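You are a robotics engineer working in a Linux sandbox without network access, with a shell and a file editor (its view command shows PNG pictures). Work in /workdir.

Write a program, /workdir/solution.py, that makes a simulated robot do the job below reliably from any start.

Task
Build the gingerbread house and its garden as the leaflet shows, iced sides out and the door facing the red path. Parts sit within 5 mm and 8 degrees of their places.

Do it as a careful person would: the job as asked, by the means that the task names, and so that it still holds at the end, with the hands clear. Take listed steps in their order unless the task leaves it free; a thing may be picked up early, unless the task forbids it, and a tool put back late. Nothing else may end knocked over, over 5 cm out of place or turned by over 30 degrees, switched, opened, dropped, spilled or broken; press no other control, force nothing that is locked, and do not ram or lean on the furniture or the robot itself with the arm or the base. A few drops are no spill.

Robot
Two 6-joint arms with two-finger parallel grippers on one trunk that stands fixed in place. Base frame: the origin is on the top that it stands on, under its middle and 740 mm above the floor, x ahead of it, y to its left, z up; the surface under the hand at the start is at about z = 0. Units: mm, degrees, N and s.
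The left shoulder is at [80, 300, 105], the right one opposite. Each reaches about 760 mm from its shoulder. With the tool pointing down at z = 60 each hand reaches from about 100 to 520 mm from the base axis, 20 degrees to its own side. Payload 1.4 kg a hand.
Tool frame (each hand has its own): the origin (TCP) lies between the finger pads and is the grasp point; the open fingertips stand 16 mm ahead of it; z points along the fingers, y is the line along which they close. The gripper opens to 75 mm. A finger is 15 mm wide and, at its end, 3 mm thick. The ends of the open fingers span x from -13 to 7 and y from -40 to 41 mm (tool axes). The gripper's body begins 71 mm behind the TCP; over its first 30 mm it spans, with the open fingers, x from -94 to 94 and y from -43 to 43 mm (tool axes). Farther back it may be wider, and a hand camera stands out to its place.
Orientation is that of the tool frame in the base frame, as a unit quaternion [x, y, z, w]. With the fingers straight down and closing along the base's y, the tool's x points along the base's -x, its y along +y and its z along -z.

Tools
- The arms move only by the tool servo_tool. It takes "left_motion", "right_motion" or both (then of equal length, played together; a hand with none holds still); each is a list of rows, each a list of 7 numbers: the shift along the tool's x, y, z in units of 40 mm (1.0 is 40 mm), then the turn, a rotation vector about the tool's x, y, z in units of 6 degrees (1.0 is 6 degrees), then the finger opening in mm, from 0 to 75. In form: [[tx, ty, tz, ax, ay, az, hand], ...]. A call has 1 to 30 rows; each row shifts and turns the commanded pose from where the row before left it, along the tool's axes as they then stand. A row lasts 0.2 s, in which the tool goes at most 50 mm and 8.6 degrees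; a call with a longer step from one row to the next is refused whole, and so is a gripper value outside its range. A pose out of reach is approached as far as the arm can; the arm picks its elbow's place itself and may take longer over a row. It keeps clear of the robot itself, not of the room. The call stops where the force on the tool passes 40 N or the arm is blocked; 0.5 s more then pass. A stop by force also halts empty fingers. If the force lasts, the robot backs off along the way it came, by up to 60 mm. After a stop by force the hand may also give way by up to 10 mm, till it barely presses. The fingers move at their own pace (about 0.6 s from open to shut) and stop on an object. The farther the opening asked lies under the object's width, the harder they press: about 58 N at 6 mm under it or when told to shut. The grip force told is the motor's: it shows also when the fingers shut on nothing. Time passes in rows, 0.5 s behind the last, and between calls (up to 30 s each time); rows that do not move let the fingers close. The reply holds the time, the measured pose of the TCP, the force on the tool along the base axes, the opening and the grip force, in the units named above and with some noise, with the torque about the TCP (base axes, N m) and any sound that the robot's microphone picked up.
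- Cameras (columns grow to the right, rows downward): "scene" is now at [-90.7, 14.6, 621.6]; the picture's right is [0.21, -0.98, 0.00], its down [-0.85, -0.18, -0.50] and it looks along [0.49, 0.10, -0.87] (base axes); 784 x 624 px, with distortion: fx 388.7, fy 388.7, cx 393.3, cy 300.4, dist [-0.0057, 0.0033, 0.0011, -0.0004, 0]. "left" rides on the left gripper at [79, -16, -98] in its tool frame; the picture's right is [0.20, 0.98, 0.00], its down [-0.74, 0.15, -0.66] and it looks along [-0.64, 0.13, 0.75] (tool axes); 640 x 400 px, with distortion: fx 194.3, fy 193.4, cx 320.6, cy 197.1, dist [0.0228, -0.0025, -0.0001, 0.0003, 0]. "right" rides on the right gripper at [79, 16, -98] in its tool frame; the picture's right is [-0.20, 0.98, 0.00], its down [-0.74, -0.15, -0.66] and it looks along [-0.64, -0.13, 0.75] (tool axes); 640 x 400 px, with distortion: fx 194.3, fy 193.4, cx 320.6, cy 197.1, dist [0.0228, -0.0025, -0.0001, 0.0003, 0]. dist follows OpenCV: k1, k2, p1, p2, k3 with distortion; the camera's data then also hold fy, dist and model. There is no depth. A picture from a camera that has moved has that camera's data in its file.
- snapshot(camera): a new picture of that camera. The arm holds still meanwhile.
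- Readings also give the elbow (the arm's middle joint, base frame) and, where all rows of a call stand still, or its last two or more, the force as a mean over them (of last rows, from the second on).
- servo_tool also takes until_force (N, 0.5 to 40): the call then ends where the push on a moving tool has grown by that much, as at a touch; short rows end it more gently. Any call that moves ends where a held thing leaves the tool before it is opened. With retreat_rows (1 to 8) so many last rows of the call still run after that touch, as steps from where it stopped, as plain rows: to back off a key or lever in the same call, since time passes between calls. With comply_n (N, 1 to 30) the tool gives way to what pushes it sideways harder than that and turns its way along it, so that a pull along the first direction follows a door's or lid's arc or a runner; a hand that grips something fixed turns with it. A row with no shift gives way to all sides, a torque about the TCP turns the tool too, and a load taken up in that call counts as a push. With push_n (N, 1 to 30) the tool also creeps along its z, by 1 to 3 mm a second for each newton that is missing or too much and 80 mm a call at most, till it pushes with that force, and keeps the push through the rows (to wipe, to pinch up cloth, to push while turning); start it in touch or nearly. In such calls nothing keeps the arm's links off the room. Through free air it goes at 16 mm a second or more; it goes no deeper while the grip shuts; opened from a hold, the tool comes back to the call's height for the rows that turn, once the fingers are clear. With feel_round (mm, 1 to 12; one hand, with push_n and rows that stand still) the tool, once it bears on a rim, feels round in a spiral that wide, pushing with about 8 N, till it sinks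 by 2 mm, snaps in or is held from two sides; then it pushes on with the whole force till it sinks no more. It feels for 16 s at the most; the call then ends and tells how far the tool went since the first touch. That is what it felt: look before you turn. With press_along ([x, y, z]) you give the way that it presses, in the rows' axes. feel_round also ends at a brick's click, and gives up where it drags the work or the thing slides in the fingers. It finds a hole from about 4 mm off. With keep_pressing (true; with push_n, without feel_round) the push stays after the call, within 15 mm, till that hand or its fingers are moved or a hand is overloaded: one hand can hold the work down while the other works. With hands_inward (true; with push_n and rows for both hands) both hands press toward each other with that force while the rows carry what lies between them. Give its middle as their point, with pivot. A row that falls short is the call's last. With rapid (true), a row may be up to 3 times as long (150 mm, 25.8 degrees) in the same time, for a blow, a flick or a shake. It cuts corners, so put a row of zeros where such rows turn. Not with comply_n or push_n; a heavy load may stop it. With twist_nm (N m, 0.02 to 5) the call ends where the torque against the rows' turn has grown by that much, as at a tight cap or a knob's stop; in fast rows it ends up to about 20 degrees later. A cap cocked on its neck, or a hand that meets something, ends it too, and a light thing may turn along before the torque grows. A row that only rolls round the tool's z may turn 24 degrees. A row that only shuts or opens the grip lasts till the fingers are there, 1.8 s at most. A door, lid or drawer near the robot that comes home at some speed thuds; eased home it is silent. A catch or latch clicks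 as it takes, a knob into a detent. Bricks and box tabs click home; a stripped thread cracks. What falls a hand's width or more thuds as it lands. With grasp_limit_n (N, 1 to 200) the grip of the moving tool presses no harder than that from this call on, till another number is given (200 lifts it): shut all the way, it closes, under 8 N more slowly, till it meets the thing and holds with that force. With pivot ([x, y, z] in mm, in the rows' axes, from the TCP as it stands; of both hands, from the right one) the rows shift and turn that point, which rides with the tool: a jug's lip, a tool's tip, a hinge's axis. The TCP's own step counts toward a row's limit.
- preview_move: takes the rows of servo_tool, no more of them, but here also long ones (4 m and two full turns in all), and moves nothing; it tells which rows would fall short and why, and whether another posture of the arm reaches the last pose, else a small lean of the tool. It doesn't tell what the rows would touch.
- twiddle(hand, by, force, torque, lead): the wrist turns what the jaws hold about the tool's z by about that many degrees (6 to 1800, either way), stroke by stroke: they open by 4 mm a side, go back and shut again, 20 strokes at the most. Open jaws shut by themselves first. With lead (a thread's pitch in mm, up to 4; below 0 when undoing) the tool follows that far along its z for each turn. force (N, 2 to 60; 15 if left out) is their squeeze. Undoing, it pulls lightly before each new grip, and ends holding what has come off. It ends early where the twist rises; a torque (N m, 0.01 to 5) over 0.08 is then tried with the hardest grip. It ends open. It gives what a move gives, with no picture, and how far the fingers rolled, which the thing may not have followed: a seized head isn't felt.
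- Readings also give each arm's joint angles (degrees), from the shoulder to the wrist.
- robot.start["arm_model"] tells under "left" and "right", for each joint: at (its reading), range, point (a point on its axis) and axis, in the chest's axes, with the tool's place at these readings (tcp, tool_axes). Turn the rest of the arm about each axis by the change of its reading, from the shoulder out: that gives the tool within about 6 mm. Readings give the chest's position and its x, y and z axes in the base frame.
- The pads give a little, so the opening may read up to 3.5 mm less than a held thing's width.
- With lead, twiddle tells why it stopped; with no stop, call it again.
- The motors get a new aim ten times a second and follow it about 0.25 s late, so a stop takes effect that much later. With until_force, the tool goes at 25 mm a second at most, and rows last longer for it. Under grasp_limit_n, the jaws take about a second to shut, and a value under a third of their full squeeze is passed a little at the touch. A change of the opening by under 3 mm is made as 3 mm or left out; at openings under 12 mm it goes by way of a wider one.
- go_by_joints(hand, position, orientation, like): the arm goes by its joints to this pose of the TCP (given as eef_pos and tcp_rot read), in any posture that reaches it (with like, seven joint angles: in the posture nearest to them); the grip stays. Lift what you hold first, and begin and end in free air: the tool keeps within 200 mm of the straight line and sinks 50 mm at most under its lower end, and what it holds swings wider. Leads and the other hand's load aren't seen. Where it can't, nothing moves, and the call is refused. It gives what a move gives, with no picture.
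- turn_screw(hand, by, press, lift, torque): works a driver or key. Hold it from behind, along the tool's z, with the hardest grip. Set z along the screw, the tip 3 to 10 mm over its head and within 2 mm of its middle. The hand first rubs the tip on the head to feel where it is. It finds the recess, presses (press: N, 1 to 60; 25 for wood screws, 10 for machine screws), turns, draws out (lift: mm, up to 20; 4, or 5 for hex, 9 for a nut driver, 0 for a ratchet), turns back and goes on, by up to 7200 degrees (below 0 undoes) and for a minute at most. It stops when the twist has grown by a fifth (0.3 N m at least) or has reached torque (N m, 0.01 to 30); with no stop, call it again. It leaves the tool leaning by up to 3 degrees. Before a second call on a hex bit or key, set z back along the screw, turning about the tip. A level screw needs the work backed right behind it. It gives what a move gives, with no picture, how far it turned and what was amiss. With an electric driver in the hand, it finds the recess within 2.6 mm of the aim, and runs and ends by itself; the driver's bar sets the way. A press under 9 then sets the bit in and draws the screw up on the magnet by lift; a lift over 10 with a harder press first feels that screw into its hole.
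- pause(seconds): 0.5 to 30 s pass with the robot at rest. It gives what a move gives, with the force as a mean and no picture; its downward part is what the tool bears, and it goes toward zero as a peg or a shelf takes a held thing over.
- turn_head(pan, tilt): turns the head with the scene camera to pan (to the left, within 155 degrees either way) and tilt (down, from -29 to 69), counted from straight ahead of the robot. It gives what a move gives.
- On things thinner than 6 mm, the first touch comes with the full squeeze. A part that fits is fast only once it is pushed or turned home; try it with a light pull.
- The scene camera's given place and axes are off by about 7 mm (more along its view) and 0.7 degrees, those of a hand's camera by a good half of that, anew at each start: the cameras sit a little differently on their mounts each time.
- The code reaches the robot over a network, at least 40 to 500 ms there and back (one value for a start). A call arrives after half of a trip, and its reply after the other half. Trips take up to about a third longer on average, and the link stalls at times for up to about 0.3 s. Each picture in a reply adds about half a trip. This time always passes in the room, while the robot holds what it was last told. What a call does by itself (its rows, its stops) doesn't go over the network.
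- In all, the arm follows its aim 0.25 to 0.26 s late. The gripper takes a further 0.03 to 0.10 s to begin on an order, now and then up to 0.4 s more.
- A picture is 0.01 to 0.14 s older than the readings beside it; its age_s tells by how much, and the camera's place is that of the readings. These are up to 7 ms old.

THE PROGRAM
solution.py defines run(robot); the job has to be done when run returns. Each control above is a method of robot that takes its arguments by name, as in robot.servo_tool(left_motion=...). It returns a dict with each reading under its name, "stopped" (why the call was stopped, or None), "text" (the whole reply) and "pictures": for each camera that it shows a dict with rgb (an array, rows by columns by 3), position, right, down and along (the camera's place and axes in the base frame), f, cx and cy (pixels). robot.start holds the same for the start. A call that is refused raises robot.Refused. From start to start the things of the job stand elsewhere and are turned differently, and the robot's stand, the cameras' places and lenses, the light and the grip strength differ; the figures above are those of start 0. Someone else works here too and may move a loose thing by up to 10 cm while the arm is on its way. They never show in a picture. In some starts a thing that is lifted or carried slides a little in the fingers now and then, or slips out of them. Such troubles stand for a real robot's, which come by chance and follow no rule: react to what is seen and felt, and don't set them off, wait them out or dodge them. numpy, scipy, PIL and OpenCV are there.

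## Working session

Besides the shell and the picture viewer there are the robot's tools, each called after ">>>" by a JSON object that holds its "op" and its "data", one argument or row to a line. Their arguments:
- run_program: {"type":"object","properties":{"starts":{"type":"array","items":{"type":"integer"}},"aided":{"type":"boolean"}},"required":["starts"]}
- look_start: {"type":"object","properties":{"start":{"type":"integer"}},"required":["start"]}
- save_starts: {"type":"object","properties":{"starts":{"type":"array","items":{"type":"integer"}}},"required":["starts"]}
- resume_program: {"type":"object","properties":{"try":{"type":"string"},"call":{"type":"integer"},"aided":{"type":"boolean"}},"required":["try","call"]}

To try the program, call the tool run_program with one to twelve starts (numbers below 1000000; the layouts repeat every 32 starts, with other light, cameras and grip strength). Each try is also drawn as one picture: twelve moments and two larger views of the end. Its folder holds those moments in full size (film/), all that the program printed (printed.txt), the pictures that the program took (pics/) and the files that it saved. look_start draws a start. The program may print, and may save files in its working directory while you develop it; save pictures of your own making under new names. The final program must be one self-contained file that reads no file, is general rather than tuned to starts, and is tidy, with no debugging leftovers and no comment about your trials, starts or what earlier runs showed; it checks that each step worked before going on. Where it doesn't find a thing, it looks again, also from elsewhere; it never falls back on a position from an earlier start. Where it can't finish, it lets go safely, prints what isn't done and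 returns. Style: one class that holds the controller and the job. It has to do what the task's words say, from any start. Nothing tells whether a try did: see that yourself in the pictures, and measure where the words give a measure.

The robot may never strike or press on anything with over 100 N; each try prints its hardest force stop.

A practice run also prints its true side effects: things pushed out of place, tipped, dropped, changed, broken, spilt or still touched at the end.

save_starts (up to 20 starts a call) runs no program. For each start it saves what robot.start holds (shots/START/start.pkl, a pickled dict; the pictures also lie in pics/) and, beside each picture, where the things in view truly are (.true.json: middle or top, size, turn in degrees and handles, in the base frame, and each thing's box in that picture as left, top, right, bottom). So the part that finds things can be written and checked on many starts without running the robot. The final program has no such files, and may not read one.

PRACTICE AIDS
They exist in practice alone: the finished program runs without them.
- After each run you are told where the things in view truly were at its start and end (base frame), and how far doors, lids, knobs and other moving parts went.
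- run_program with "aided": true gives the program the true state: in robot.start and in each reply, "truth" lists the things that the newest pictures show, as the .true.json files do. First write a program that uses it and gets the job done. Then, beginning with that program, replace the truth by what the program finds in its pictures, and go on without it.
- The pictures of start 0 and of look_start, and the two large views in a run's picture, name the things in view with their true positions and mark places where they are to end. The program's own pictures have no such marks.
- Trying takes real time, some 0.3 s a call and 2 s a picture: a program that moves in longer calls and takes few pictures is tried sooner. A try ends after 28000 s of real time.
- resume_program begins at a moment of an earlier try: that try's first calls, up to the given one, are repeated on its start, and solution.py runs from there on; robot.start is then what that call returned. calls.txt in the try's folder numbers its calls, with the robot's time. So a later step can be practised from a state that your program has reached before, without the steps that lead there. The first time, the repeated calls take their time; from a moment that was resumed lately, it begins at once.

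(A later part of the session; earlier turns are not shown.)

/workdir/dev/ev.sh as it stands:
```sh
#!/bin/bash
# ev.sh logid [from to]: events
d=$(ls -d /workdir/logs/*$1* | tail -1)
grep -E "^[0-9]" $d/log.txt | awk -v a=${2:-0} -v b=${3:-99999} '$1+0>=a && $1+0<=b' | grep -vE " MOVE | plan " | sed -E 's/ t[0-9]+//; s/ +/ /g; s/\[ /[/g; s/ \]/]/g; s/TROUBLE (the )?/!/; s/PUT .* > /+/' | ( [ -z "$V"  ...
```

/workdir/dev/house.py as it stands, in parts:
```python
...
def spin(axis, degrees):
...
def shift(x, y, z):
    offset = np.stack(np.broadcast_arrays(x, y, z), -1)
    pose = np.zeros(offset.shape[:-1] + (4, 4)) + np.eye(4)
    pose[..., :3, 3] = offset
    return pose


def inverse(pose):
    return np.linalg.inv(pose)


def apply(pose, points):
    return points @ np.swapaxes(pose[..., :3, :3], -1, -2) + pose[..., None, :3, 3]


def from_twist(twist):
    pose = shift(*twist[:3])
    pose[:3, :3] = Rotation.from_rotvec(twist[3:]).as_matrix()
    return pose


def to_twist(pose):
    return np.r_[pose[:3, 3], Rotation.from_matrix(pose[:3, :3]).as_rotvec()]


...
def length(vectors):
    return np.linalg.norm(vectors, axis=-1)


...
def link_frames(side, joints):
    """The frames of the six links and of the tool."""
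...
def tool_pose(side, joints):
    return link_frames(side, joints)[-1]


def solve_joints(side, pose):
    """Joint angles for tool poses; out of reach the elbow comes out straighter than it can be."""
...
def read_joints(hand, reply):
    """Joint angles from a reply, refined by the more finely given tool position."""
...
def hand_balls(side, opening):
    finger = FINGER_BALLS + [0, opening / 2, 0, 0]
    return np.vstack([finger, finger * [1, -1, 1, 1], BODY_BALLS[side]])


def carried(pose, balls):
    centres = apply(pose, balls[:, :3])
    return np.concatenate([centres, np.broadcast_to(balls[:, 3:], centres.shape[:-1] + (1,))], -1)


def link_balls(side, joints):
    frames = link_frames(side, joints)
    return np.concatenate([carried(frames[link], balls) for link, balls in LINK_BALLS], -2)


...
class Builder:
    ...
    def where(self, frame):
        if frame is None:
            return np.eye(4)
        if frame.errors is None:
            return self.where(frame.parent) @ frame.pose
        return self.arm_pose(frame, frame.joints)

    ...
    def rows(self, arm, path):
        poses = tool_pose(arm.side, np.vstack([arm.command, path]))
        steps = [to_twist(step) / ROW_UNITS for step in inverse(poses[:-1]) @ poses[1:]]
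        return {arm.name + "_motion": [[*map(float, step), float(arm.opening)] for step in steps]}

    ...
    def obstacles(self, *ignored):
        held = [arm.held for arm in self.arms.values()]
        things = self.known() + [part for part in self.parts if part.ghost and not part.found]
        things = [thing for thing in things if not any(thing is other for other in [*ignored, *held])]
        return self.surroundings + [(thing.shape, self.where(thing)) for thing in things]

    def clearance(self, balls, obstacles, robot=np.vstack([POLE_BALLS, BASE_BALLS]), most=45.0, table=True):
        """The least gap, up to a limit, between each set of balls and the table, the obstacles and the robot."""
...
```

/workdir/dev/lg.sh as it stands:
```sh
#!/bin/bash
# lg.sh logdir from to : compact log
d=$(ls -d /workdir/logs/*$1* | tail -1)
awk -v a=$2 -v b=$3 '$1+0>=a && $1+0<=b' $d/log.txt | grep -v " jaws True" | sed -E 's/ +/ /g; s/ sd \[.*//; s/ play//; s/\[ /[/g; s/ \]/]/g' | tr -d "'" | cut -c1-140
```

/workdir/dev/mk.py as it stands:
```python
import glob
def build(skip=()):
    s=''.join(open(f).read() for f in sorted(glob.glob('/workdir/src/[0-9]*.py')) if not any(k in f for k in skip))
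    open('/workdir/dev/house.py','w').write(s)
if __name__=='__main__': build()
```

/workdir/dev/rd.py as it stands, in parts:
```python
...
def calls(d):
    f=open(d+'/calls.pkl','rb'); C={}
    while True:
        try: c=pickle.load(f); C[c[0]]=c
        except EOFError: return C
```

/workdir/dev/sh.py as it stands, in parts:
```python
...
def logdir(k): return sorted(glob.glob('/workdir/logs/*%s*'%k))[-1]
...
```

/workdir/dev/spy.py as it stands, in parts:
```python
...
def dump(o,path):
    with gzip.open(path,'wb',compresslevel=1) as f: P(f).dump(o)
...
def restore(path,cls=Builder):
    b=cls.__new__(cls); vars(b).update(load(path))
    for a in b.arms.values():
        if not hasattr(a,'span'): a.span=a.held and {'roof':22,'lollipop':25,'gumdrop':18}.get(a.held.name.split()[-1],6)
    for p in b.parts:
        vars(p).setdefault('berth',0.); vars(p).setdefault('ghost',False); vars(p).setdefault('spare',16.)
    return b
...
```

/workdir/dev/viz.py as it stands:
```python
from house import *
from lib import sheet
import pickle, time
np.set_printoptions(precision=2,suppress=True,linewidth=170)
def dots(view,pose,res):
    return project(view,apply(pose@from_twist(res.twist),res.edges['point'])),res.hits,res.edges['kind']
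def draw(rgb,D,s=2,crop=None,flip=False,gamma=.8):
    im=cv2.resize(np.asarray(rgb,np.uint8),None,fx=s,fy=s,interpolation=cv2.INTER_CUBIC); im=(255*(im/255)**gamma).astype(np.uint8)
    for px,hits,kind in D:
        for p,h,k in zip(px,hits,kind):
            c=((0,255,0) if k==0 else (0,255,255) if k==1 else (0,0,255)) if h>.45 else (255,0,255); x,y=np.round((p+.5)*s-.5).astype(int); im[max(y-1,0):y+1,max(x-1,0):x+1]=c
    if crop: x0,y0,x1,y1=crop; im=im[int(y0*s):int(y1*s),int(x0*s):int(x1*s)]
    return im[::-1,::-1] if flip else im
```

>>> {"op": "run_program", "data": {
  "starts": [33,38],
  "aided": true
}}

```text
start 33: the program ran to its end; ended at 383 s after 90 calls; force stops 0; side effects: none; picture: runs/020_start33/film.png
truly, at the start (base frame, mm): snow board middle [308.0, 167.0, 9.0], turned -93.0 degrees; front gable middle [416.0, 550.0, 68.0], turned -3.0 degrees; side wall middle [409.0, 424.0, 40.0], turned -3.0 degrees; roof panel middle [236.0, 312.0, 30.0], turned -133.0 degrees; lower tree half middle [457.0, -39.0, 39.0], turned 0.0 degrees; upper tree half middle [457.0, -167.0, 45.0], turned 0.0 degrees; garden fence middle [381.0, -39.0, 27.0], turned 0.0 degrees; back gable middle [412.0, 488.0, 68.0], turned -3.0 degrees; side wall middle [405.0, 360.0, 40.0], turned -3.0 degrees; roof panel middle [216.0, 613.0, 26.0], turned -135.0 degrees; lower tree half middle [457.0, -103.0, 39.0], turned 0.0 degrees; upper tree half middle [457.0, -231.0, 45.0], turned 0.0 degrees; garden fence middle [381.0, -103.0, 27.0], turned 0.0 degrees; gingerbread man middle [381.0, -167.0, 37.0], turned 0.0 degrees; candy stick middle [235.0, -135.0, 26.0], turned -90.0 degrees; red lollipop middle [427.0, -279.0, 16.0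], turned -35.0 degrees
truly, at the end (base frame, mm): snow board middle [308.0, 167.0, 9.0], turned -93.0 degrees; front gable middle [416.0, 550.0, 68.0], turned -3.0 degrees; side wall middle [409.0, 424.0, 40.0], turned -3.0 degrees; roof panel middle [236.0, 312.0, 30.0], turned -133.0 degrees; lower tree half middle [457.0, -39.0, 39.0], turned 0.0 degrees; upper tree half middle [457.0, -167.0, 45.0], turned 0.0 degrees; garden fence middle [381.0, -39.0, 27.0], turned 0.0 degrees; back gable middle [412.0, 488.0, 68.0], turned -3.0 degrees; side wall middle [405.0, 360.0, 40.0], turned -3.0 degrees; roof panel middle [216.0, 613.0, 26.0], turned -135.0 degrees; lower tree half middle [457.0, -103.0, 39.0], turned 0.0 degrees; upper tree half middle [457.0, -231.0, 45.0], turned 0.0 degrees; garden fence middle [381.0, -103.0, 27.0], turned 0.0 degrees; gingerbread man middle [381.0, -167.0, 37.0], turned 0.0 degrees; candy stick middle [235.0, -135.0, 26.0], turned -90.0 degrees; red lollipop middle [427.0, -279.0, 16.0], turned -35.0 degrees
LOG /workdir/logs/31002932_8724
left shoulder [-0.13, 1.2, 0.1, -0.0, -0.09, -0.0]
left shoulder [0.08, 0.82, 0.08, -0.34, 0.11, 0.1]
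left shoulder [0.01, 1.16, 0.09, 0.02, -0.01, 0.0]
left shoulder [-0.08, 1.08, 0.05, -0.03, -0.11, 0.0]
right shoulder [0.05, 0.93, -0.09, -0.01, -0.02, 0.01]
right shoulder [-0.09, 1.19, -0.01, -0.0, -0.1, 0.0]
right shoulder [0.03, 0.94, -0.02, -0.07, 0.08, 0.0]
right shoulder [-0.02, 1.21, -0.1, -0.01, 0.01, -0.0]
left V0 sd [0.05, 0.05, 0.15, 0.11, 0.07, 0.08] mm [0.45, 0.4, 0.62] mean [0.04, -0.14, -0.43]
left V1 sd [0.06, 0.11, 0.06, 0.08, 0.07, 0.1] mm [0.4, 0.32, 0.56] mean [-0.16, 0.12, 0.17]
left V2 sd [0.05, 0.05, 0.06, 0.08, 0.1, 0.07] mm [0.34, 0.33, 0.29] mean [0.23, -0.09, 0.24]
left V3 sd [0.07, 0.06, 0.09, 0.14, 0.04, 0.04] mm [0.31, 0.33, 0.32] mean [-0.17, 0.06, 0.14]
left V4 sd [0.05, 0.07, 0.1, 0.11, 0.08, 0.1] mm [0.32, 0.38, 0.24] mean [0.07, 0.06, -0.11]
right V0 sd [0.04, 0.12, 0.16, 0.12, 0.04, 0.08] mm [0.29, 0.29, 0.86] mean [-0.28, -0.06, -0.36]
right V1 sd [0.05, 0.09, 0.07, 0.08, 0.06, 0.05] mm [0.45, 0.29, 0.35] mean [0.02, 0.05, 0.08]
right V2 sd [0.05, 0.08, 0.07, 0.13, 0.06, 0.05] mm [0.73, 0.31, 0.15] mean [0.25, 0.09, 0.09]
right V3 sd [0.03, 0.08, 0.09, 0.08, 0.08, 0.08] mm [0.33, 0.24, 0.26] mean [-0.01, -0.07, 0.13]
right V4 sd [0.04, 0.09, 0.09, 0.06, 0.05, 0.07] mm [0.41, 0.3, 0.49] mean [0.02, -0.02, 0.05]
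EMPTY ['left wall', 'right wall', 'back gable', 'front gable', 'orange lollipop', 'red lollipop', 'green gumdrop', 'purple gumdrop', 'yellow gumdrop', 'left roof panel', 'right roof panel', 'candy stick', 'left lower tree half', 'right lower tree half', 'left upper tree half', 'right upper tree half', 'left fence', 'right fence', 'gingerbread man'] real 278

start 38: the program ran to its end; ended at 383 s after 90 calls; force stops 0; side effects: none; picture: runs/020_start38/film.png
truly, at the start (base frame, mm): snow board middle [317.0, 120.0, 9.0], turned -81.0 degrees; front gable middle [406.0, 518.0, 68.0], turned 0.0 degrees; side wall middle [406.0, 391.0, 40.0], turned 0.0 degrees; roof panel middle [181.0, 416.0, 29.0], turned 100.0 degrees; lower tree half middle [457.0, -89.0, 39.0], turned 0.0 degrees; upper tree half middle [457.0, -217.0, 45.0], turned 0.0 degrees; garden fence middle [381.0, -89.0, 27.0], turned 0.0 degrees; back gable middle [406.0, 455.0, 68.0], turned 0.0 degrees; side wall middle [407.0, 327.0, 40.0], turned 0.0 degrees; roof panel middle [257.0, 163.0, 31.0], turned -128.0 degrees; lower tree half middle [457.0, -153.0, 39.0], turned 0.0 degrees; upper tree half middle [457.0, -281.0, 45.0], turned 0.0 degrees; garden fence middle [381.0, -153.0, 27.0], turned 0.0 degrees; gingerbread man middle [381.0, -217.0, 37.0], turned 0.0 degrees; candy stick middle [235.0, -185.0, 26.0], turned -90.0 degrees; red lollipop middle [393.0, -367.0, 8.0], turned 118.0 degrees
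truly, at the end (base frame, mm): snow board middle [317.0, 120.0, 9.0], turned -81.0 degrees; front gable middle [406.0, 518.0, 68.0], turned 0.0 degrees; side wall middle [406.0, 391.0, 40.0], turned 0.0 degrees; roof panel middle [181.0, 416.0, 29.0], turned 100.0 degrees; lower tree half middle [457.0, -89.0, 39.0], turned 0.0 degrees; upper tree half middle [457.0, -217.0, 45.0], turned 0.0 degrees; garden fence middle [381.0, -89.0, 27.0], turned 0.0 degrees; back gable middle [406.0, 455.0, 68.0], turned 0.0 degrees; side wall middle [407.0, 327.0, 40.0], turned 0.0 degrees; roof panel middle [257.0, 163.0, 31.0], turned -128.0 degrees; lower tree half middle [457.0, -153.0, 39.0], turned 0.0 degrees; upper tree half middle [457.0, -281.0, 45.0], turned 0.0 degrees; garden fence middle [381.0, -153.0, 27.0], turned 0.0 degrees; gingerbread man middle [381.0, -217.0, 37.0], turned 0.0 degrees; candy stick middle [235.0, -185.0, 26.0], turned -90.0 degrees; red lollipop middle [393.0, -367.0, 8.0], turned 118.0 degrees
LOG /workdir/logs/31002932_8728
left shoulder [-0.01, 1.02, 0.09, -0.12, -0.09, -0.0]
left shoulder [-0.01, 1.07, 0.01, 0.03, 0.01, -0.0]
left shoulder [0.11, 1.28, -0.04, -0.02, -0.0, 0.0]
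left shoulder [-0.11, 1.22, -0.04, 0.04, -0.2, -0.2]
right shoulder [-0.11, 1.24, -0.05, 0.01, -0.1, -0.0]
right shoulder [0.12, 1.07, -0.07, 0.05, -0.01, 0.0]
right shoulder [0.02, 0.99, -0.04, 0.07, -0.01, 0.0]
right shoulder [0.05, 0.85, 0.14, -0.11, 0.07, 0.21]
left V0 sd [0.03, 0.15, 0.19, 0.13, 0.06, 0.04] mm [0.5, 0.19, 0.48] mean [-0.01, 0.18, -0.33]
left V1 sd [0.05, 0.07, 0.13, 0.07, 0.05, 0.09] mm [0.52, 0.26, 0.44] mean [-0.02, -0.08, 0.3]
left V2 sd [0.07, 0.09, 0.07, 0.08, 0.11, 0.12] mm [0.47, 0.29, 0.24] mean [-0.02, -0.08, 0.13]
left V3 sd [0.04, 0.08, 0.09, 0.15, 0.05, 0.09] mm [0.64, 0.27, 0.24] mean [-0.17, -0.09, 0.09]
left V4 sd [0.04, 0.1, 0.16, 0.12, 0.05, 0.08] mm [0.39, 0.23, 0.3] mean [0.22, 0.07, -0.2]
right V0 sd [0.07, 0.12, 0.1, 0.08, 0.07, 0.15] mm [0.54, 0.44, 0.46] mean [-0.26, -0.23, -0.32]
right V1 sd [0.08, 0.09, 0.14, 0.07, 0.07, 0.12] mm [0.36, 0.42, 0.55] mean [-0.06, 0.14, 0.08]
right V2 sd [0.07, 0.06, 0.12, 0.15, 0.03, 0.11] mm [0.45, 0.41, 0.42] mean [-0.03, 0.21, 0.09]
right V3 sd [0.08, 0.09, 0.19, 0.12, 0.08, 0.11] mm [0.41, 0.41, 0.59] mean [0.11, -0.0, 0.2]
right V4 sd [0.11, 0.08, 0.14, 0.15, 0.07, 0.14] mm [0.49, 0.57, 0.65] mean [0.24, -0.12, -0.06]
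EMPTY ['left wall', 'right wall', 'back gable', 'front gable', 'orange lollipop', 'red lollipop', 'green gumdrop', 'purple gumdrop', 'yellow gumdrop', 'left roof panel', 'right roof panel', 'candy stick', 'left lower tree half', 'right lower tree half', 'left upper tree half', 'right upper tree half', 'left fence', 'right fence', 'gingerbread man'] real 279
```

```bash
cd /workdir/dev; ./ev.sh 7721; ls ../runs/019_start41 ../runs/019_start41/film; cat rd.py; cat sh.py | head -40
```

```text
; 115 gone orange lollipop [431.7 -575.2 6.6]; 155 +table; 181 +front gable; 209 +left wall; 234 +right wall; 262 +back gable; 305 +front gable; 341 +table; 412 +orange lollipop; 449 +table; 469 !fingers missed the red lollipop; 486 !right arm stopped: a pose was out of reachx12; 541 +green gumdrop; 562 +purple gumdrop; 593 +yellow gumdrop; 713 !roof does not go inx2; 739 END real 1559 cpu 174
../runs/019_start41:
calls.txt
film
film.png
pics
printed.txt
solution.py

../runs/019_start41/film:
00_0s.png
01_218s.png
02_659s.png
03_1540s.png
04_2072s.png
05_2556s.png
06_2787s.png
07_3105s.png
08_3116s.png
09_3276s.png
10_3455s.png
11_3552s.png
from spy import *
def calls(d):
    f=open(d+'/calls.pkl','rb'); C={}
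    while True:
        try: c=pickle.load(f); C[c[0]]=c
        except EOFError: return C
# sh.py logid calls... : pictures with the model overlaid (after-fit state if available)
from rd import *
import glob
from lib import sheet
def logdir(k): return sorted(glob.glob('/workdir/logs/*%s*'%k))[-1]
def viewat(d,n,after=False):
    b=restore('%s/s%04d.gz'%(d,n)); pic=load('%s/p%04d.gz'%(d,n))
    class R:
        def snapshot(s,camera): return {'pictures':{camera:pic}}
    b.robot=R(); name=calls(d)[n][2]['camera']; v=b.take_view(b.scene if name=='scene' else b.arms[name].camera)
    return b,v,pic
def overlay(b,v,pic,things,s=2,crop=None,pts=True):
    im=cv2.resize(np.asarray(pic['rgb'],np.uint8),None,fx=s,fy=s,interpolation=cv2.INTER_CUBIC)
    for t in things if pts else ():
        pose=inverse(b.where(v.camera))@b.where(t); e=b.edges_in_sight(v,t)(pose)
        for p in project(v,apply(pose,e['point'])):
            x,y=np.round((p+.5)*s-.5).astype(int); im[max(y-1,0):y+1,max(x-1,0):x+1]=(0,255,0) if t is not b.board else (0,160,255)
    if crop: x0,y0,x1,y1=crop; im=im[int(y0*s):int(y1*s),int(x0*s):int(x1*s)]
    return im if v.camera is b.scene else im[::-1,::-1]
def grid(ims,cols,path='/tmp/v.png'):
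    h=max(i.shape[0] for i in ims); w=max(i.shape[1] for i in ims); G=np.zeros((h*((len(ims)-1)//cols+1),w*cols,3),np.uint8)
    for k,i in enumerate(ims): G[k//cols*h:k//cols*h+i.shape[0],k%cols*w:k%cols*w+i.shape[1]]=i
    cv2.imwrite(path,G[...,::-1])
if __name__=='__main__':
    d=logdir(sys.argv[1]); ims=[]; opt={a.split('=')[0]:eval(a.split('=')[1]) for a in sys.argv[2:] if '=' in a}
    for n in [int(a) for a in sys.argv[2:] if '=' not in a]:
        b,v,pic=viewat(d,n)
        if opt.get('fit',1):
            for t in [b.board]+[a.held for a in b.arms.values() if a.held]: b.observe(v,t)
        im=np.ascontiguousarray(overlay(b,v,pic,b.known(),opt.get('s',2),opt.get('crop',(200,80,440,260)),opt.get('pts',1))); cv2.putText(im,str(n),(4,16),0,.55,(255,255,0),2); ims.append(im)
    grid(ims,opt.get('cols',2))
```

```bash
cd /workdir/dev; cat > t_sc.py <<'E'
from sh import *
d=logdir('7721'); C=calls(d)
for n in (464,465,466,467,468,469,483,484,485,486,487,488):
    c=C[n]
    if c[1]=='servo_tool':
        r=c[3]; print(n,read_joints('right',r).round(0),r['right_eef_pos'],r['right_force'],r['stopped'],'|',[l for l in r['text'].split('\n') if 'lean' in l or 'reach' in l or 'meet' in l])
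    else: print(n,c[1], c[3]['text'][:200] if c[1]=='preview_move' else '')
E
python t_sc.py; ./lg.sh 7721 476 490
```

```text
464 [ 88.   9. 132.  64.  20. -45.] [149.6, -159.7, 27.3] [1.9, -2.1, 2.1] None | ['the right forearm leant on something, up to 6 N']
465 snapshot 
466 [ 88.   9. 131.  64.  20. -44.] [149.3, -157.9, 26.4] [1.2, -2.1, 0.8] None | ['the right forearm leant on something, up to 10 N']
467 [ 88.   9. 131.  64.  20. -44.] [149.3, -157.9, 26.4] [1.6, -1.1, 1.3] None | ['the right forearm leant on something, up to 4 N']
468 [ 88.   9. 131.  64.  20. -44.] [149.3, -157.9, 26.4] [1.7, -2.1, 0.7] None | []
469 [ 89.   6. 128.  72.  19. -44.] [147.0, -160.4, 56.7] [-0.1, -0.8, -0.4] None | ['the right forearm leant on something, up to 8 N']
483 snapshot 
484 [ 87.  15. 127.  66.  20. -41.] [151.9, -152.4, 26.0] [1.0, -1.9, 2.1] None | ['the right forearm leant on something, up to 5 N']
485 snapshot 
486 [ 88.  13. 129.  64.  23. -35.] [155.6, -153.5, 27.7] [4.4, 5.4, 8.8] None | ["right hand out of reach, approached as far as the arm can: row 5 (row 5: the arm would meet the robot's body; short by 9.0 mm and 3.0 degrees)", 'the right forearm leant on something, up to 12 N']
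487 snapshot 
488 preview_move every row is in reach
 476 see right red lollipop True [n105 q0.59 e19 b-2,-1, n106 q0.61 e21 b-1,-1] d [0.7 -0.6 -1.5 0.4 0.4 -0.5]
 478 travel reaches right 7 at [162.7 -126.8 92.2] lag [-2.2 -2.7 -3.] F [0.1 -2.7 -0.9] w 40.8 
 479 see right red lollipop True [n96 q0.62 e19 b-2,-1, n94 q0.61 e18 b-2,-1] d [0. 0.3 -0.8 -0.1 -1.3 0.1]
479 t943 plan red lollipop right cost 9.1 spare 16 0.8s
 482 settle travel right 31 at [144.3 -142.5 52.5] lag [0.2 0.5 0.4] F [0.2 0.4 0.1] w 40.8 
 483 see right red lollipop True [n98 q0.62 e20 b-2,-0, n97 q0.68 e26 b-2,-0] d [-0. 0.3 0.4 0.3 0.2 0.2]
 484 settle glide right 13 at [144.8 -138.8 20.8] lag [0.7 4.2 1.4] F [1. -1.9 2.1] w 40.8 
 485 see right red lollipop True [n105 q0.56 e14 b-3,-1, n103 q0.73 e31 b-2,-1] d [-3.2 0.4 0.2 0.9 -3.4 -14.7]
 486 settle glide right 17 at [148.3 -139.7 23.2] lag [0. 0. 0.] F [4.4 5.4 8.8] w 40.9 
486 t958 TROUBLE the right arm stopped: a pose was out of reach
487 t958 MOVE red lollipop [160.3 -161.4 10.7]
 489 travel reaches right 27 at [148.3 -139.7 23.4] lag [0. 0. 0.] F [6.3 3.6 4.8] w 40.9 
489 t960 TROUBLE the right arm stopped: a pose was out of reach
490 t960 MOVE red lollipop [160.3 -161.4 10.7]
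```

View /workdir/runs/019_start41/film/05_2556s.png

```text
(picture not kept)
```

```bash
cd /workdir/dev; ls ../runs/019_start45/film; cat > t_sc.py <<'E'
from sh import *
# all "leant" reports with model gaps
for k in ('7741','7697','7712','7717','7732','7721'):
    d=logdir(k); C=calls(d)
    for n,c in C.items():
        if c[1]!='servo_tool': continue
        r=c[3]; L=[l for l in r['text'].split('\n') if 'leant' in l or 'would meet' in l]
        if L:
            hand='left' if 'left_motion' in c[2] else 'right'; q=read_joints(hand,r)
            print(k,n,hand,q.round(0),len(c[2][hand+'_motion']),L[-1][-50:])
E
python t_sc.py | awk '{if(!($1==a && $4==b && $5==c))print; a=$1;b=$4;c=$5}' | head -40
```

```text
00_0s.png
01_75s.png
02_188s.png
03_299s.png
04_526s.png
05_711s.png
06_958s.png
07_970s.png
08_978s.png
09_1070s.png
10_1257s.png
11_1404s.png
7697 1483 left [ 18.  33. 114.  82.  80. -48.] 13 the left forearm leant on something, up to 4 N
7697 1493 left [ 17.  33. 115.  81.  82. -49.] 14 the left forearm leant on something, up to 18 N
7697 1494 left [ 18.  34. 113.  83.  81. -45.] 12 the left forearm leant on something, up to 18 N
7697 1504 left [ 17.  32. 117.  77.  82. -52.] 14 the left forearm leant on something, up to 22 N
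7697 1505 left [ 18.  34. 113.  85.  80. -43.] 12 the left forearm leant on something, up to 21 N
7697 1508 right [-50. -20. 100.  70.  -0.   0.] 1 the left forearm leant on something, up to 18 N
7697 1510 left [ 17. -18.  82.  84.   0.   5.] 30 the left forearm leant on something, up to 17 N
7717 1010 right [81. 53. 30. 72. 53. 54.] 30 the right forearm leant on something, up to 7 N
7721 464 right [ 88.   9. 132.  64.  20. -45.] 13 the right forearm leant on something, up to 6 N
7721 469 right [ 89.   6. 128.  72.  19. -44.] 13 the right forearm leant on something, up to 8 N
7721 484 right [ 87.  15. 127.  66.  20. -41.] 13 the right forearm leant on something, up to 5 N
7721 486 right [ 88.  13. 129.  64.  23. -35.] 17 the right forearm leant on something, up to 12 N
7721 492 right [ 87.  13. 129.  64.  23. -35.] 22 the right forearm leant on something, up to 11 N
7721 504 right [ 88.  13. 129.  64.  24. -34.] 25 the right forearm leant on something, up to 12 N
7721 522 right [ 21. -24.  84.  81.   4.  22.] 30 the right forearm leant on something, up to 11 N
```

View /workdir/runs/019_start45/film/07_970s.png

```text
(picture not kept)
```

```bash
cd /workdir/dev; cat > t_sc2.py <<'E'
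from sh import *
def info(side,q):
    F=link_frames(side,np.array(q,float)); B=hand_balls(side,40); out=[]
    for name,f,L in(('upper',F[1],UPPER_ARM),('fore',F[2],FOREARM)):
        c=apply(inverse(f)@F[-1],B[:,:3]); g=length(c-np.clip(c,0,L)*UP)-B[:,3]; i=g.argmin(); out.append('%s %.0f ball %s at %s'%(name,g[i],B[i,:3].round(0),c[i].round(0)))
    c=apply(F[-1],B[:,:3]); g=cdist(c,BASE_BALLS[:,:3])-B[:,3:]-BASE_BALLS[:,3]; out.append('base %.0f'%g.min())
    g=cdist(c,POLE_BALLS[:,:3])-B[:,3:]-POLE_BALLS[:,3]; out.append('pole %.0f'%g.min())
    out.append('wrist %s %s'%(F[3][:3,3].round(0),F[4][:3,3].round(0)))
    print(q,' | '.join(out))
for s,q in((1,[18,33,114,82,80,-48]),(1,[17,32,117,77,82,-52]),(-1,[88,9,132,64,20,-45]),(-1,[89,6,128,72,19,-44]),(-1,[88,13,129,64,23,-35]),(-1,[81,53,30,72,53,54])): info(s,q)
E
python t_sc2.py; ./lg.sh 7717 1005 1012
```

```text
[18, 33, 114, 82, 80, -48] upper 173 ball [  86.  -10. -107.] at [177. -76. 258.] | fore 40 ball [ -44.    0. -166.] at [ 74.  -0. 245.] | base 192 | pole 365 | wrist [391. 407. 154.] [337. 390. 105.]
[17, 32, 117, 77, 82, -52] upper 177 ball [  86.  -10. -107.] at [182. -74. 248.] | fore 40 ball [ -44.    0. -166.] at [ 74.  -0. 251.] | base 187 | pole 356 | wrist [383. 399. 150.] [332. 383.  98.]
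[88, 9, 132, 64, 20, -45] upper 110 ball [  86.   22. -107.] at [ 90. -92.  75.] | fore 40 ball [ -44.    0. -166.] at [ 73.  -0. 268.] | base 46 | pole 55 | wrist [ 69. -38. 213.] [ 68. -69. 146.]
[89, 6, 128, 72, 19, -44] upper 109 ball [  86.   22. -107.] at [ 92. -90.  98.] | fore 40 ball [ -44.    0. -166.] at [ 74.  -0. 258.] | base 59 | pole 57 | wrist [ 65. -34. 241.] [ 64. -67. 174.]
[88, 13, 129, 64, 23, -35] upper 97 ball [  86.   22. -107.] at [ 88. -75.  80.] | fore 40 ball [ -44.    0. -166.] at [ 73.  -0. 268.] | base 54 | pole 47 | wrist [ 70. -23. 206.] [ 69. -55. 140.]
[81, 53, 30, 72, 53, 54] upper 234 ball [ -44.    0. -166.] at [143.  -0. 491.] | fore 40 ball [ -44.    0. -166.] at [ 74.  -0. 258.] | base 55 | pole 185 | wrist [133. 161. 353.] [138. 192. 286.]
 1005 settle glide right 9 at [448.8 -224.7 76.4] lag [-0.7 -0.9 -0.4] F [-0.6 -0.8 -0.5] w 22.0 
 1006 grip pick right 1 at [449.1 -224.8 76.6] lag [-0.4 -1. -0.2] F [0.1 0.4 -0.1] w 6.5 
 1007 settle glide right 16 at [448.6 -225.8 106.] lag [-1.1 -1.8 -2.] F [2.6 1.1 -0.2] w 6.5 
 1008 see right upper tree True [n121 q0.83 e51 b1,-0,0, n121 q0.84 e52 b1,-0,0] d [-0.5 -0.4 0.3 -0.3 -0. -0.2]
 1011 settle travel right 34 at [244. 210.9 172.9] lag [1.3 0.5 3.6] F [0.4 1.7 0.4] w 6.5 
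 1012 see right board True [n45 q0.95 e24 b-0,0, n43 q0.95 e23 b-0,0] d [0.2 1.9 0.7 0.2 -0.1 0.2]
 1012 see right lower tree True [n42 q0.84 e15 b-0,0, n40 q0.89 e17 b-0,0] d [-0.9 0.5 -0.4 -0. -0.1 0.2]
 1012 see right upper tree True [n121 q0.85 e54 b1,-0,0, n122 q0.86 e55 b1,-0,0] d [-0.1 0. 0. 0. 0. 0.1]
```

```bash
cd /workdir/dev; cat > t_sc3.py <<'E'
from sh import *
R=[]
for k in ('7741','7697','7712','7717','7732','7721'):
    d=logdir(k); C=calls(d); last=None
    for n,c in C.items():
        r=c[3]
        if c[1]!='servo_tool': continue
        hand='left' if 'left_motion' in c[2] else 'right'; side=SIDES[hand]
        if r['stopped'] or 'out of reach' in r['text']: rows=[]
        else: rows=c[2][hand+'_motion']
        T=tool_pose(side,read_joints(hand,r)); P=[T]
        for row in rows[::-1]: P.append(P[-1]@inverse(from_twist(np.array(row[:6])*ROW_UNITS)))
        Q=solve_joints(side,np.array(P)); Q=(Q[1:]+Q[:-1])/2 if len(Q)>1 else Q
        F=link_frames(side,Q); W=F[3][:,:3,3]; dist=length(W[:,:2]); i=dist.argmin()
        c2=apply(inverse(F[2])@F[-1],BODY_BALLS[side][:,:3]); m=BODY_BALLS[side][:,2]>-120
        g=(length(c2-np.clip(c2,0,FOREARM)*UP)-BODY_BALLS[side][:,3])[:,m].min(1); j=g.argmin()
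        R.append((k,n,hand,'leant' in r['text'],dist[i],W[i].round(0),Q[i].round(0),g[j],Q[j].round(0)))
pickle.dump(R,open('/tmp/R.pkl','wb'))
print('pole'); seen=set()
for x in sorted(R,key=lambda x:x[4])[:60]:
    key=(x[0],x[1]//15,x[3])
    if key not in seen: seen.add(key); print(x[:4],'%.0f'%x[4],x[5],x[6])
print('fore'); seen=set()
for x in sorted(R,key=lambda x:x[7])[:70]:
    key=(x[0],x[1]//15,x[3])
    if key not in seen: seen.add(key); print(x[:4],'%.0f'%x[7],x[8])
E
python t_sc3.py
```

```text
pole
('7721', 522, 'right', True) 63 [ 60. -22. 200.] [ 90.  14. 129.  65.  25. -35.]
('7721', 469, 'right', True) 71 [ 64. -31. 212.] [ 89.  11. 131.  65.  20. -43.]
('7741', 493, 'right', False) 72 [ 71. -12. 239.] [ 88.  11. 123.  64.  26. -43.]
('7721', 472, 'right', False) 72 [ 63. -36. 248.] [ 89.   5. 127.  73.  19. -44.]
('7741', 496, 'right', False) 73 [ 72. -12. 238.] [ 88.  11. 123.  63.  26. -43.]
('7721', 484, 'right', True) 73 [ 72. -11. 233.] [ 88.  12. 123.  74.  21. -40.]
('7697', 166, 'right', False) 74 [ 43.  60. 278.] [ 93.  22.  98.  24.  39. -33.]
('7721', 461, 'right', False) 74 [ 65. -34. 245.] [ 89.   5. 127.  72.  19. -45.]
('7721', 481, 'right', False) 75 [ 74. -12. 232.] [ 87.  12. 124.  75.  21. -40.]
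('7721', 504, 'right', True) 75 [ 72. -22. 207.] [ 88.  13. 129.  64.  24. -34.]
('7721', 464, 'right', True) 76 [ 66. -36. 247.] [ 89.   5. 128.  72.  20. -45.]
('7697', 164, 'right', False) 77 [ 49.  59. 359.] [ 92.  19.  83.  40.  39. -33.]
('7732', 66, 'left', False) 84 [ 70.  45. 295.] [-88.  -1. 122.  68. -30.  -9.]
('7741', 533, 'right', False) 89 [ 89.  -5. 258.] [ 84.  10. 118.  71.  18. -54.]
('7741', 524, 'right', False) 92 [ 92.  -8. 255.] [ 84.  10. 119.  69.  19. -54.]
('7697', 2087, 'left', False) 94 [ 80.  48. 331.] [-85.  -4. 116.  65. -33. -10.]
('7697', 824, 'left', False) 97 [ 70.  67. 253.] [-88.  -2. 133.  49. -13.  90.]
('7697', 826, 'left', False) 97 [ 70.  67. 254.] [-87.  -3. 133.  50. -13.  90.]
('7732', 468, 'left', False) 98 [ 98.   9. 385.] [-83.   5.  95.  70. -30.  16.]
('7697', 1262, 'left', False) 98 [ 65.  73. 333.] [-89. -10. 121.  58. -24.  -6.]
('7697', 2084, 'left', False) 98 [ 82.  54. 334.] [-85.  -5. 117.  64. -33. -15.]
('7697', 1259, 'left', False) 99 [ 63.  76. 342.] [-89. -10. 119.  59. -26.  -8.]
('7721', 355, 'right', False) 100 [100.   7. 238.] [ 83.  15. 118.  75.  20. -43.]
('7712', 658, 'left', False) 102 [ 43.  93. 283.] [-95. -11. 134.  48. -50.  39.]
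fore
('7697', 1505, 'left', True) 49 [ 16.  33. 114.  77.  82. -50.]
('7697', 1494, 'left', True) 49 [ 17.  35. 114.  78.  82. -49.]
('7732', 789, 'left', False) 50 [ 20.  31. 118.  81.  81. -51.]
('7697', 1481, 'left', False) 51 [ 17.  29. 117.  67.  81. -66.]
('7697', 1483, 'left', True) 51 [ 18.  33. 114.  82.  80. -47.]
('7697', 1469, 'left', False) 56 [ 17.  25. 119.  64.  77. -70.]
('7732', 779, 'left', False) 57 [ 19.  23. 120.  70.  76. -68.]
('7697', 1454, 'left', False) 60 [ 19.  23. 118.  67.  73. -70.]
('7697', 1353, 'left', False) 61 [ 18.  22. 116.  66.  72. -75.]
('7697', 789, 'left', False) 62 [ 19.  27. 111.  76.  71. -60.]
('7697', 1347, 'left', False) 63 [ 17.  22. 116.  66.  70. -75.]
('7732', 764, 'left', False) 65 [ 20.  19. 119.  68.  69. -74.]
('7741', 696, 'left', False) 67 [ 35.  10. 138.  44.  67. -74.]
```

```bash
cd /workdir/dev; cat > t_sc4.py <<'E'
from sh import *
d=logdir('7717'); C=calls(d); c=C[1010]; r=c[3]; side=-1
print(r['text'][-400:])
T=tool_pose(side,read_joints('right',r)); P=[T]
for row in c[2]['right_motion'][::-1]: P.append(P[-1]@inverse(from_twist(np.array(row[:6])*ROW_UNITS)))
Q=solve_joints(side,np.array(P[::-1])); b=restore(d+'/s1008.gz'); a=b.arms['right']; o=b.arms['left']; print(o.joints)
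for q in Q[::2]:
    L=link_balls(side,q); O=np.vstack([link_balls(1,o.joints),carried(tool_pose(1,o.joints),HAND_BOUNDS)])
    F=link_frames(side,q)
    print(q.round(0),'other %.0f'%(cdist(L[:,:3],O[:,:3])-L[:,3:]-O[:,3]).min(),'obst %.0f'%b.clearance(L[None,4:],b.obstacles())[0],'elbow',F[2][:3,3].round(0),'wrist',F[3][:3,3].round(0),'axis %.0f'%length(L[:,:2]).min())
E
python t_sc4.py
```

```text
0.03, -0.01, -0.05]
right_gripper_width: 6.5
right_grip_force: 11.0
right_joint angles: [81.1, 52.7, 0.0, 29.5, 71.5, 143.4, 54.4]
right_elbow: [96.0, -73.0, 265.0]
right joints allow a turn about the tool's z of: [60.0, 0.0]
the right forearm leant on something, up to 7 N
chest position: [0.0, 0.1, 105.0]
chest axes: [[1.0, 0.0, 0.0], [0.0, 1.0, 0.0], [0.0, 0.0, 1.0]]
head pan, tilt: [19.7, 54.2]
[ 50.3 -20.   99.9  69.9   0.7   0.4]
[ 16.  -5. 133.  -5.  12.   4.] other 439 obst 45 elbow [  55. -301.  368.] wrist [ 277. -237.  266.] axis 305
[ 22.  -2. 125.   1.  16.   8.] other 427 obst 45 elbow [  70. -296.  369.] wrist [ 292. -209.  286.] axis 301
[ 28.   2. 115.   9.  20.  13.] other 407 obst 45 elbow [  87. -286.  369.] wrist [ 303. -171.  309.] axis 293
[ 34.   6. 106.  16.  24.  18.] other 378 obst 45 elbow [ 101. -272.  367.] wrist [ 306. -131.  331.] axis 282
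[41. 10. 96. 24. 28. 23.] other 344 obst 45 elbow [ 111. -256.  365.] wrist [302. -91. 351.] axis 266
[47. 15. 87. 32. 32. 28.] other 305 obst 45 elbow [ 119. -236.  360.] wrist [290. -51. 371.] axis 248
[54. 19. 77. 39. 36. 33.] other 261 obst 45 elbow [ 122. -216.  355.] wrist [270. -14. 389.] axis 226
[60. 23. 68. 47. 40. 38.] other 214 obst 45 elbow [ 121. -194.  348.] wrist [244.  19. 406.] axis 202
[66. 27. 59. 54. 44. 43.] other 170 obst 45 elbow [ 116. -174.  341.] wrist [214.  45. 420.] axis 178
[72. 31. 49. 61. 48. 48.] other 124 obst 45 elbow [ 107. -153.  332.] wrist [178.  68. 433.] axis 149
[79. 35. 40. 69. 52. 53.] other 81 obst 45 elbow [  94. -133.  322.] wrist [137.  84. 444.] axis 118
[82. 41. 33. 73. 54. 55.] other 47 obst 45 elbow [  88. -107.  303.] wrist [120. 111. 425.] axis 103
[82. 50. 30. 72. 54. 55.] other 39 obst 45 elbow [ 92. -81. 276.] wrist [125. 147. 379.] axis 104
[82. 54. 28. 72. 54. 55.] other 38 obst 45 elbow [ 94. -70. 261.] wrist [128. 162. 354.] axis 103
[81. 52. 30. 71. 53. 54.] other 45 obst 45 elbow [ 97. -74. 267.] wrist [134. 158. 359.] axis 107
[81. 53. 30. 72. 53. 54.] other 43 obst 45 elbow [ 96. -73. 265.] wrist [132. 159. 357.] axis 106
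```

```bash
cd /workdir/dev; cat > t_sc.py <<'E'
from sh import *
d=logdir('7721'); C=calls(d)
for n in (486,489,492,504,507,519,522,523):
    c=C[n]
    if c[1]=='servo_tool':
        r=c[3]; print(n,len(c[2]['right_motion']),'t',r['t'],read_joints('right',r).round(0),r['stopped'],'|',[l[-170:] for l in r['text'].split('\n') if 'reach' in l or 'meet' in l], np.round(c[2]['right_motion'][0][:6],2))
    else: print(n,c[1], c[3]['text'][:200] if c[1]=='preview_move' else '')
E
python t_sc.py; cat t7.py | head -70; cat par.sh
```

```text
486 17 t 957.8 [ 88.  13. 129.  64.  23. -35.] None | ["right hand out of reach, approached as far as the arm can: row 5 (row 5: the arm would meet the robot's body; short by 9.0 mm and 3.0 degrees)"] [-0.  -0.1 -0.1  0.4  0.3  0.2]
489 27 t 959.8 [ 88.  13. 129.  64.  23. -35.] None | ["right hand out of reach, approached as far as the arm can: row 1 (row 1: the arm would meet the robot's body; short by 5.0 mm and 1.0 degrees)"] [ 0.1 -0.1 -0.2  0.1  0.2 -0. ]
492 22 t 961.6 [ 87.  13. 129.  64.  23. -35.] None | ["right hand out of reach, approached as far as the arm can: row 1 (row 1: the arm would meet the robot's body; short by 11.0 mm and 1.0 degrees)"] [ 0.1 -0.1 -0.2  0.1  0.2 -0. ]
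504 25 t 969.4 [ 88.  13. 129.  64.  24. -34.] None | ["right hand out of reach, approached as far as the arm can: row 1 (row 1: the arm would meet the robot's body; short by 9.0 mm and 1.0 degrees)"] [ 0.1 -0.1 -0.2  0.1  0.2 -0. ]
507 25 t 971.3 [ 88.  13. 129.  64.  24. -35.] None | ["right hand out of reach, approached as far as the arm can: row 1 (row 1: the arm would meet the robot's body; short by 11.0 mm and 1.0 degrees)"] [ 0.1 -0.1 -0.2  0.1  0.2 -0. ]
519 30 t 980.2 [ 88.  13. 129.  64.  24. -35.] None | ["right hand out of reach, approached as far as the arm can: row 1 (row 1: the arm would meet the robot's body; short by 10.0 mm and 1.0 degrees)"] [ 0.1 -0.1 -0.2  0.1  0.2 -0. ]
522 30 t 988.4 [ 21. -24.  84.  81.   4.  22.] None | [] [ 0.1 -0.1 -0.2  0.1  0.2 -0. ]
523 27 t 994.4 [-36.  13. 100.  70.   1.  56.] None | [] [-0.1 -0.2  0.   0.4 -0.1  1.1]
import mk; mk.build()
from viz import *
import json,sys,traceback,os,re
L=pickle.load(open('layouts.pkl','rb'))
class Fake:
    def __init__(s,st): s.start=st; s.rows=0; s.calls=0
class Sim(Builder):
    def play(s,arm,path,**k):
        P=tool_pose(arm.side,np.vstack([arm.command,path])); S=inverse(P[:-1])@P[1:]
        assert length(S[:,:3,3]).max()<50 and Rotation.from_matrix(S[:,:3,:3]).magnitude().max()<8.6*DEGREE,(length(S[:,:3,3]).max(),Rotation.from_matrix(S[:,:3,:3]).magnitude().max()/DEGREE)
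        arm.parked=False; arm.command=arm.joints=path[-1]; s.robot.rows+=len(path); s.robot.calls+=1
        arm.width=arm.opening or s.gw
    def permitted(s,arm,path): return s.self_gap(arm,path).min()>-3
    def second_opinion(s,*a): pass
    def route(s,arm,goal,berth):
        s.dbg=(arm.command.round(),goal.round(),s.arm_clearance(arm,np.array([arm.command,goal])),arm.held and arm.held.name); r=super().route(arm,goal,berth); s.dbg=''; return r
    def look(s,*a): return True
    def inspect(s,p): pass
    def review(s): pass
    def watch(s,*a): return [True]
    def note_setback(s,part,e): part.setbacks+=1; part.berth+=7*isinstance(e,Hemmed); s.line+='\n  !%s %s\n'%(e,getattr(s,'dbg','')); s.dbg=''; s.nerr+=1
    def plan(s,part,seat,direct=True):
        t=time.time(); r=super().plan(part,seat,direct); s.gw=r.grasp.width; s.info=(r.arm.name[0] if r.spare>10 else r.arm.name[0].upper(),r.cost,time.time()-t); return r
    def take(s,arm,part,g):
        s.t0=np.degrees(np.arccos(-s.where(arm)[2,2]*.99999)); super().take(arm,part,g)
    def release(s,arm,part,place):
        s.line+='%s:%s%.0f(%.0f>%.0f)%s '%(part.name.replace(' ','')[:7],*s.info[:2],s.t0,np.degrees(np.arccos(-s.where(arm)[2,2]*.99999)),'' if any(place is x for x in s.seats) else '~'+getattr(place,'name','T')[:7]); s.pt+=s.info[2]
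        super().release(arm,part,place)
def make(s):
    st=pickle.load(open(f'../shots/{s}/start.pkl','rb')); b=Sim(Fake(st)); T=L[s]; b.line=''; b.pt=0; b.nerr=0
    def flat(W,z): return shift(W[0,3],W[1,3],z)@spin('z',to_twist(W)[5]/DEGREE)
    for t,(n,W,f) in zip(b.tops,T): b.reset(t,None,flat(W,18 if n=='board' else 16),ON_TABLE); t.found=True
    for p in b.parts: p.found=p.parent is not None
    b.surroundings=[(SHAPES[form],b.where(b.trays['tray'])@pose) for form,pose in SURROUNDINGS.items()]
    for (n,W,f),p in zip(T[-5:],b.parts[-5:]):
        if not f: W=b.resting_places(p,1,p.kind.rests)[0].pose
        for _ in range(30):
            H=apply(W,p.shape.hull); G=b.ground(H)
            if 'roof' in n or G.min()==G.max(): break
            W=shift(*unit((H[G==G.min()].mean(0)-H[G==G.max()].mean(0))*[1,1,0]))@W
        H=apply(W,p.shape.hull); W=shift(0,0,-(H[:,2]-b.ground(H)).min())@W
        b.reset(p,None,W,ON_TABLE); p.found=True
    for a in b.arms.values(): b.glide(a,shift(-15,0,45)@b.where(a)@spin('y',-15))
    return b
if __name__=='__main__':
  for s in map(int,sys.argv[1:]):
    b=make(s); t0=time.time()
    for seat in b.seats:
        try: b.fill(seat)
        except Trouble as e:
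            b.line+='\n  !!%s: %s %s\n'%(seat.name,e,getattr(b,'dbg',''))
            p=[p for p in b.parts if p.name==seat.form and not b.is_placed(p)][0]
            for a in b.arms.values(): p=a.held or p; a.held=None; a.command=a.joints=PARK*[a.side,1,1,1,1,1]
            b.reset(p,b.board,seat.pose,IN_SLOT); seat.part=p; p.station=seat
    if os.environ.get('Q'): b.line=' '.join(w for w in re.sub(r'\(array.*','',b.line).replace('\n','').split(' ') if not re.match(r'\w+:[lrLR](\d|1\d|2[0-4])\([^~]*$',w)); b.line=re.sub(r'(![^!:]*?)(\s*\1)+',r'\1 xN',re.sub(' +',' ',b.line)); b.line=re.sub(r'\(\d+>\d+\)','',b.line); print(s,b.line,[x.name for x in b.seats if not x.part],'%.0fs'%(time.time()-t0),flush=True); continue
    print(s,b.line,'\n  rows',b.robot.rows,'calls',b.robot.calls,'time %.0f plan %.0f'%(time.time()-t0,b.pt),flush=True)
#!/bin/bash
# par.sh script "args1" "args2"
export OMP_NUM_THREADS=1 OPENBLAS_NUM_THREADS=1
cd /workdir/dev; (python $1 $2 > a.txt 2>&1 &  sleep 1; python $1 $3 > b.txt 2>&1; wait); cat a.txt b.txt
```

```bash
cd /workdir/dev; cat > fin.py <<'E'
# fin.py logs: last true pose of every part against its seat (board frame)
from sh import *
NAMES={'wall':'side wall','roof':'roof panel','lower tree':'lower tree half','upper tree':'upper tree half','fence':'garden fence','man':'gingerbread man'}
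def final(k,verbose=True):
    d=logdir(k); C=calls(d); b=restore(d+'/end.gz'); out=[]; yaw=to_twist(b.where(b.board))[5]/DEGREE
    for seat in b.seats:
        nm=NAMES.get(seat.form,seat.form); f=SHAPES[seat.form]; mid=apply(seat.pose,(f.low+f.high)/2)[0]; got=None
        for n in sorted(C,reverse=True):
            T=C[n][3].get('truth') or []; B=[t for t in T if t['name']=='snow board']
            if not B: continue
            Bp=shift(*B[0]['centre'])@shift(0,0,9)@spin('z',yaw)
            c=[(apply(inverse(Bp),np.array(t['centre'],float))[0]+[.9,0,0]-mid,t) for t in T if t['name']==nm]
            c=[x for x in c if length(x[0])<30]
            if c: got=min(c,key=lambda x:length(x[0])); break
        out.append('%s%s %s t%d y%d'%(''.join(w[0] for w in seat.name.split()),'' if seat.part else '?',re.sub(r'\[ ','[',re.sub(' +',' ',str(got[0].round(0)).replace('.',''))),got[1].get('tilt',-1),(got[1]['yaw']-B[0]['yaw']+45)%90-45) if got else seat.name+' NONE')
    print(k,'; '.join(out))
import re
if __name__=='__main__':
    for k in sys.argv[1:]: final(k)
E
python fin.py 7712 7717 7732 7741
```

```text
7712 lw [-1 1 0] t0 y0; rw [1 1 0] t0 y0; bg [-0 2 0] t0 y0; fg [-1 -1 0] t2 y0; ol [-7 2 -1] t7 y23; rl [-7 2 -1] t8 y-27; gg [2 2 -0] t0 y-20; pg [1 0 -0] t0 y43; yg [2 -1 -0] t0 y22; lrp [-1 2 -0] t45 y0; rrp [2 -0 -0] t45 y0; cs [-0 0 -2] t0 y0; llth [-4 -4 -1] t0 y1; rlth [2 -2 -1] t0 y0; luth [-4 -3 0] t0 y1; ruth [2 -2 0] t0 y1; lf [-0 -3 -1] t0 y0; rf [2 -2 -1] t0 y0; gm [0 -3 -0] t0 y0
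7717 lw [-0 1 0] t0 y0; rw [0 1 0] t0 y0; bg [0 2 0] t0 y0; fg [-1 1 0] t2 y0; ol [3 0 -1] t7 y23; rl [-1 0 -1] t0 y27; gg [0 1 -0] t0 y15; pg [1 0 -0] t0 y0; yellow gumdrop NONE; lrp [0 2 -0] t45 y0; rrp [0 0 -0] t45 y0; cs [2 1 -2] t1 y0; llth [0 1 -1] t0 y0; rlth [-1 2 -1] t0 y0; luth [-1 1 0] t0 y0; ruth [-1 2 0] t0 y0; lf [1 -0 -1] t0 y0; rf [2 1 -1] t0 y0; gm [1 -1 -0] t0 y0
7732 lw [-0 -0 0] t0 y0; rw [0 1 0] t0 y0; bg [0 -0 0] t0 y0; fg [-1 -0 0] t0 y-1; ol [-1 1 -1] t0 y-39; rl [-0 0 -1] t0 y2; gg [1 -0 -0] t0 y7; pg [0 1 -0] t0 y-25; yg [1 -0 -0] t0 y9; lrp? [-0 0 -0] t45 y0; rrp [-1 -1 -0] t45 y0; cs [-2 -1 -2] t0 y0; llth? [-1 1 -1] t0 y0; rlth [-0 2 -1] t0 y0; luth? [0 2 0] t0 y0; ruth [-1 2 0] t0 y0; lf [1 1 -1] t0 y0; rf [2 1 -1] t0 y0; gm [1 -1 -0] t0 y0
7741 lw [-2 0 0] t0 y0; rw [-0 0 0] t0 y0; bg [-1 -2 0] t0 y0; fg? [-23 1 -4] t22 y0; ol [3 -2 -1] t7 y-23; rl [-4 0 -1] t7 y1; green gumdrop NONE; purple gumdrop NONE; yellow gumdrop NONE; left roof panel NONE; right roof panel NONE; candy stick NONE; llth [-1 -2 -1] t0 y0; rlth [-0 0 -1] t0 y0; luth [-1 -1 0] t0 y-1; ruth [-0 0 0] t0 y0; lf? [-7 5 26] t2 y1; right fence NONE; gingerbread man NONE
```

```bash
cd /workdir/dev; ./ev.sh 7697 | cut -c1-1500; d=$(ls -d ../logs/*7697); grep -n "cannot find" $d/log.txt | head -3
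```

```text
; 94 +tablex2; 197 +front gable; 226 +left wall; 249 +right wall; 277 +back gable; 305 +front gable; 340 +tablex2; 424 +orange lollipop; 461 +table; 550 +red lollipop; 575 +green gumdrop; 598 +purple gumdrop; 654 +yellow gumdrop; 789 !roof does not go in; 806 +table; 943 !roof does not go in; 961 +table; 1093 !roof does not go in; 1109 +table; 1250 !roof does not go in; 1251 !cannot put the roof down; 1357 !board is not where it was; 1375 +table; 1505 !left arm cannot reach that far; 1524 +table; 1657 !roof does not go in; 1675 +table; 1682 !roof is not where it was seen; 1755 !cannot find the roof; 1791 !roof is not where it was seen; 1926 !roof does not go in; 1941 +table; 2057 !roof does not go in; 2075 +table; 2207 !roof does not go in; 2225 +table; 2298 !cannot find the roof; 2298 END real 6244 cpu 511
3350:1755 t3586 TROUBLE cannot find the roof
4390:2298 t4668 TROUBLE cannot find the roof
4396:    raise Trouble("cannot find the " + ", ".join(part.name for part in parts if not part.found))
```

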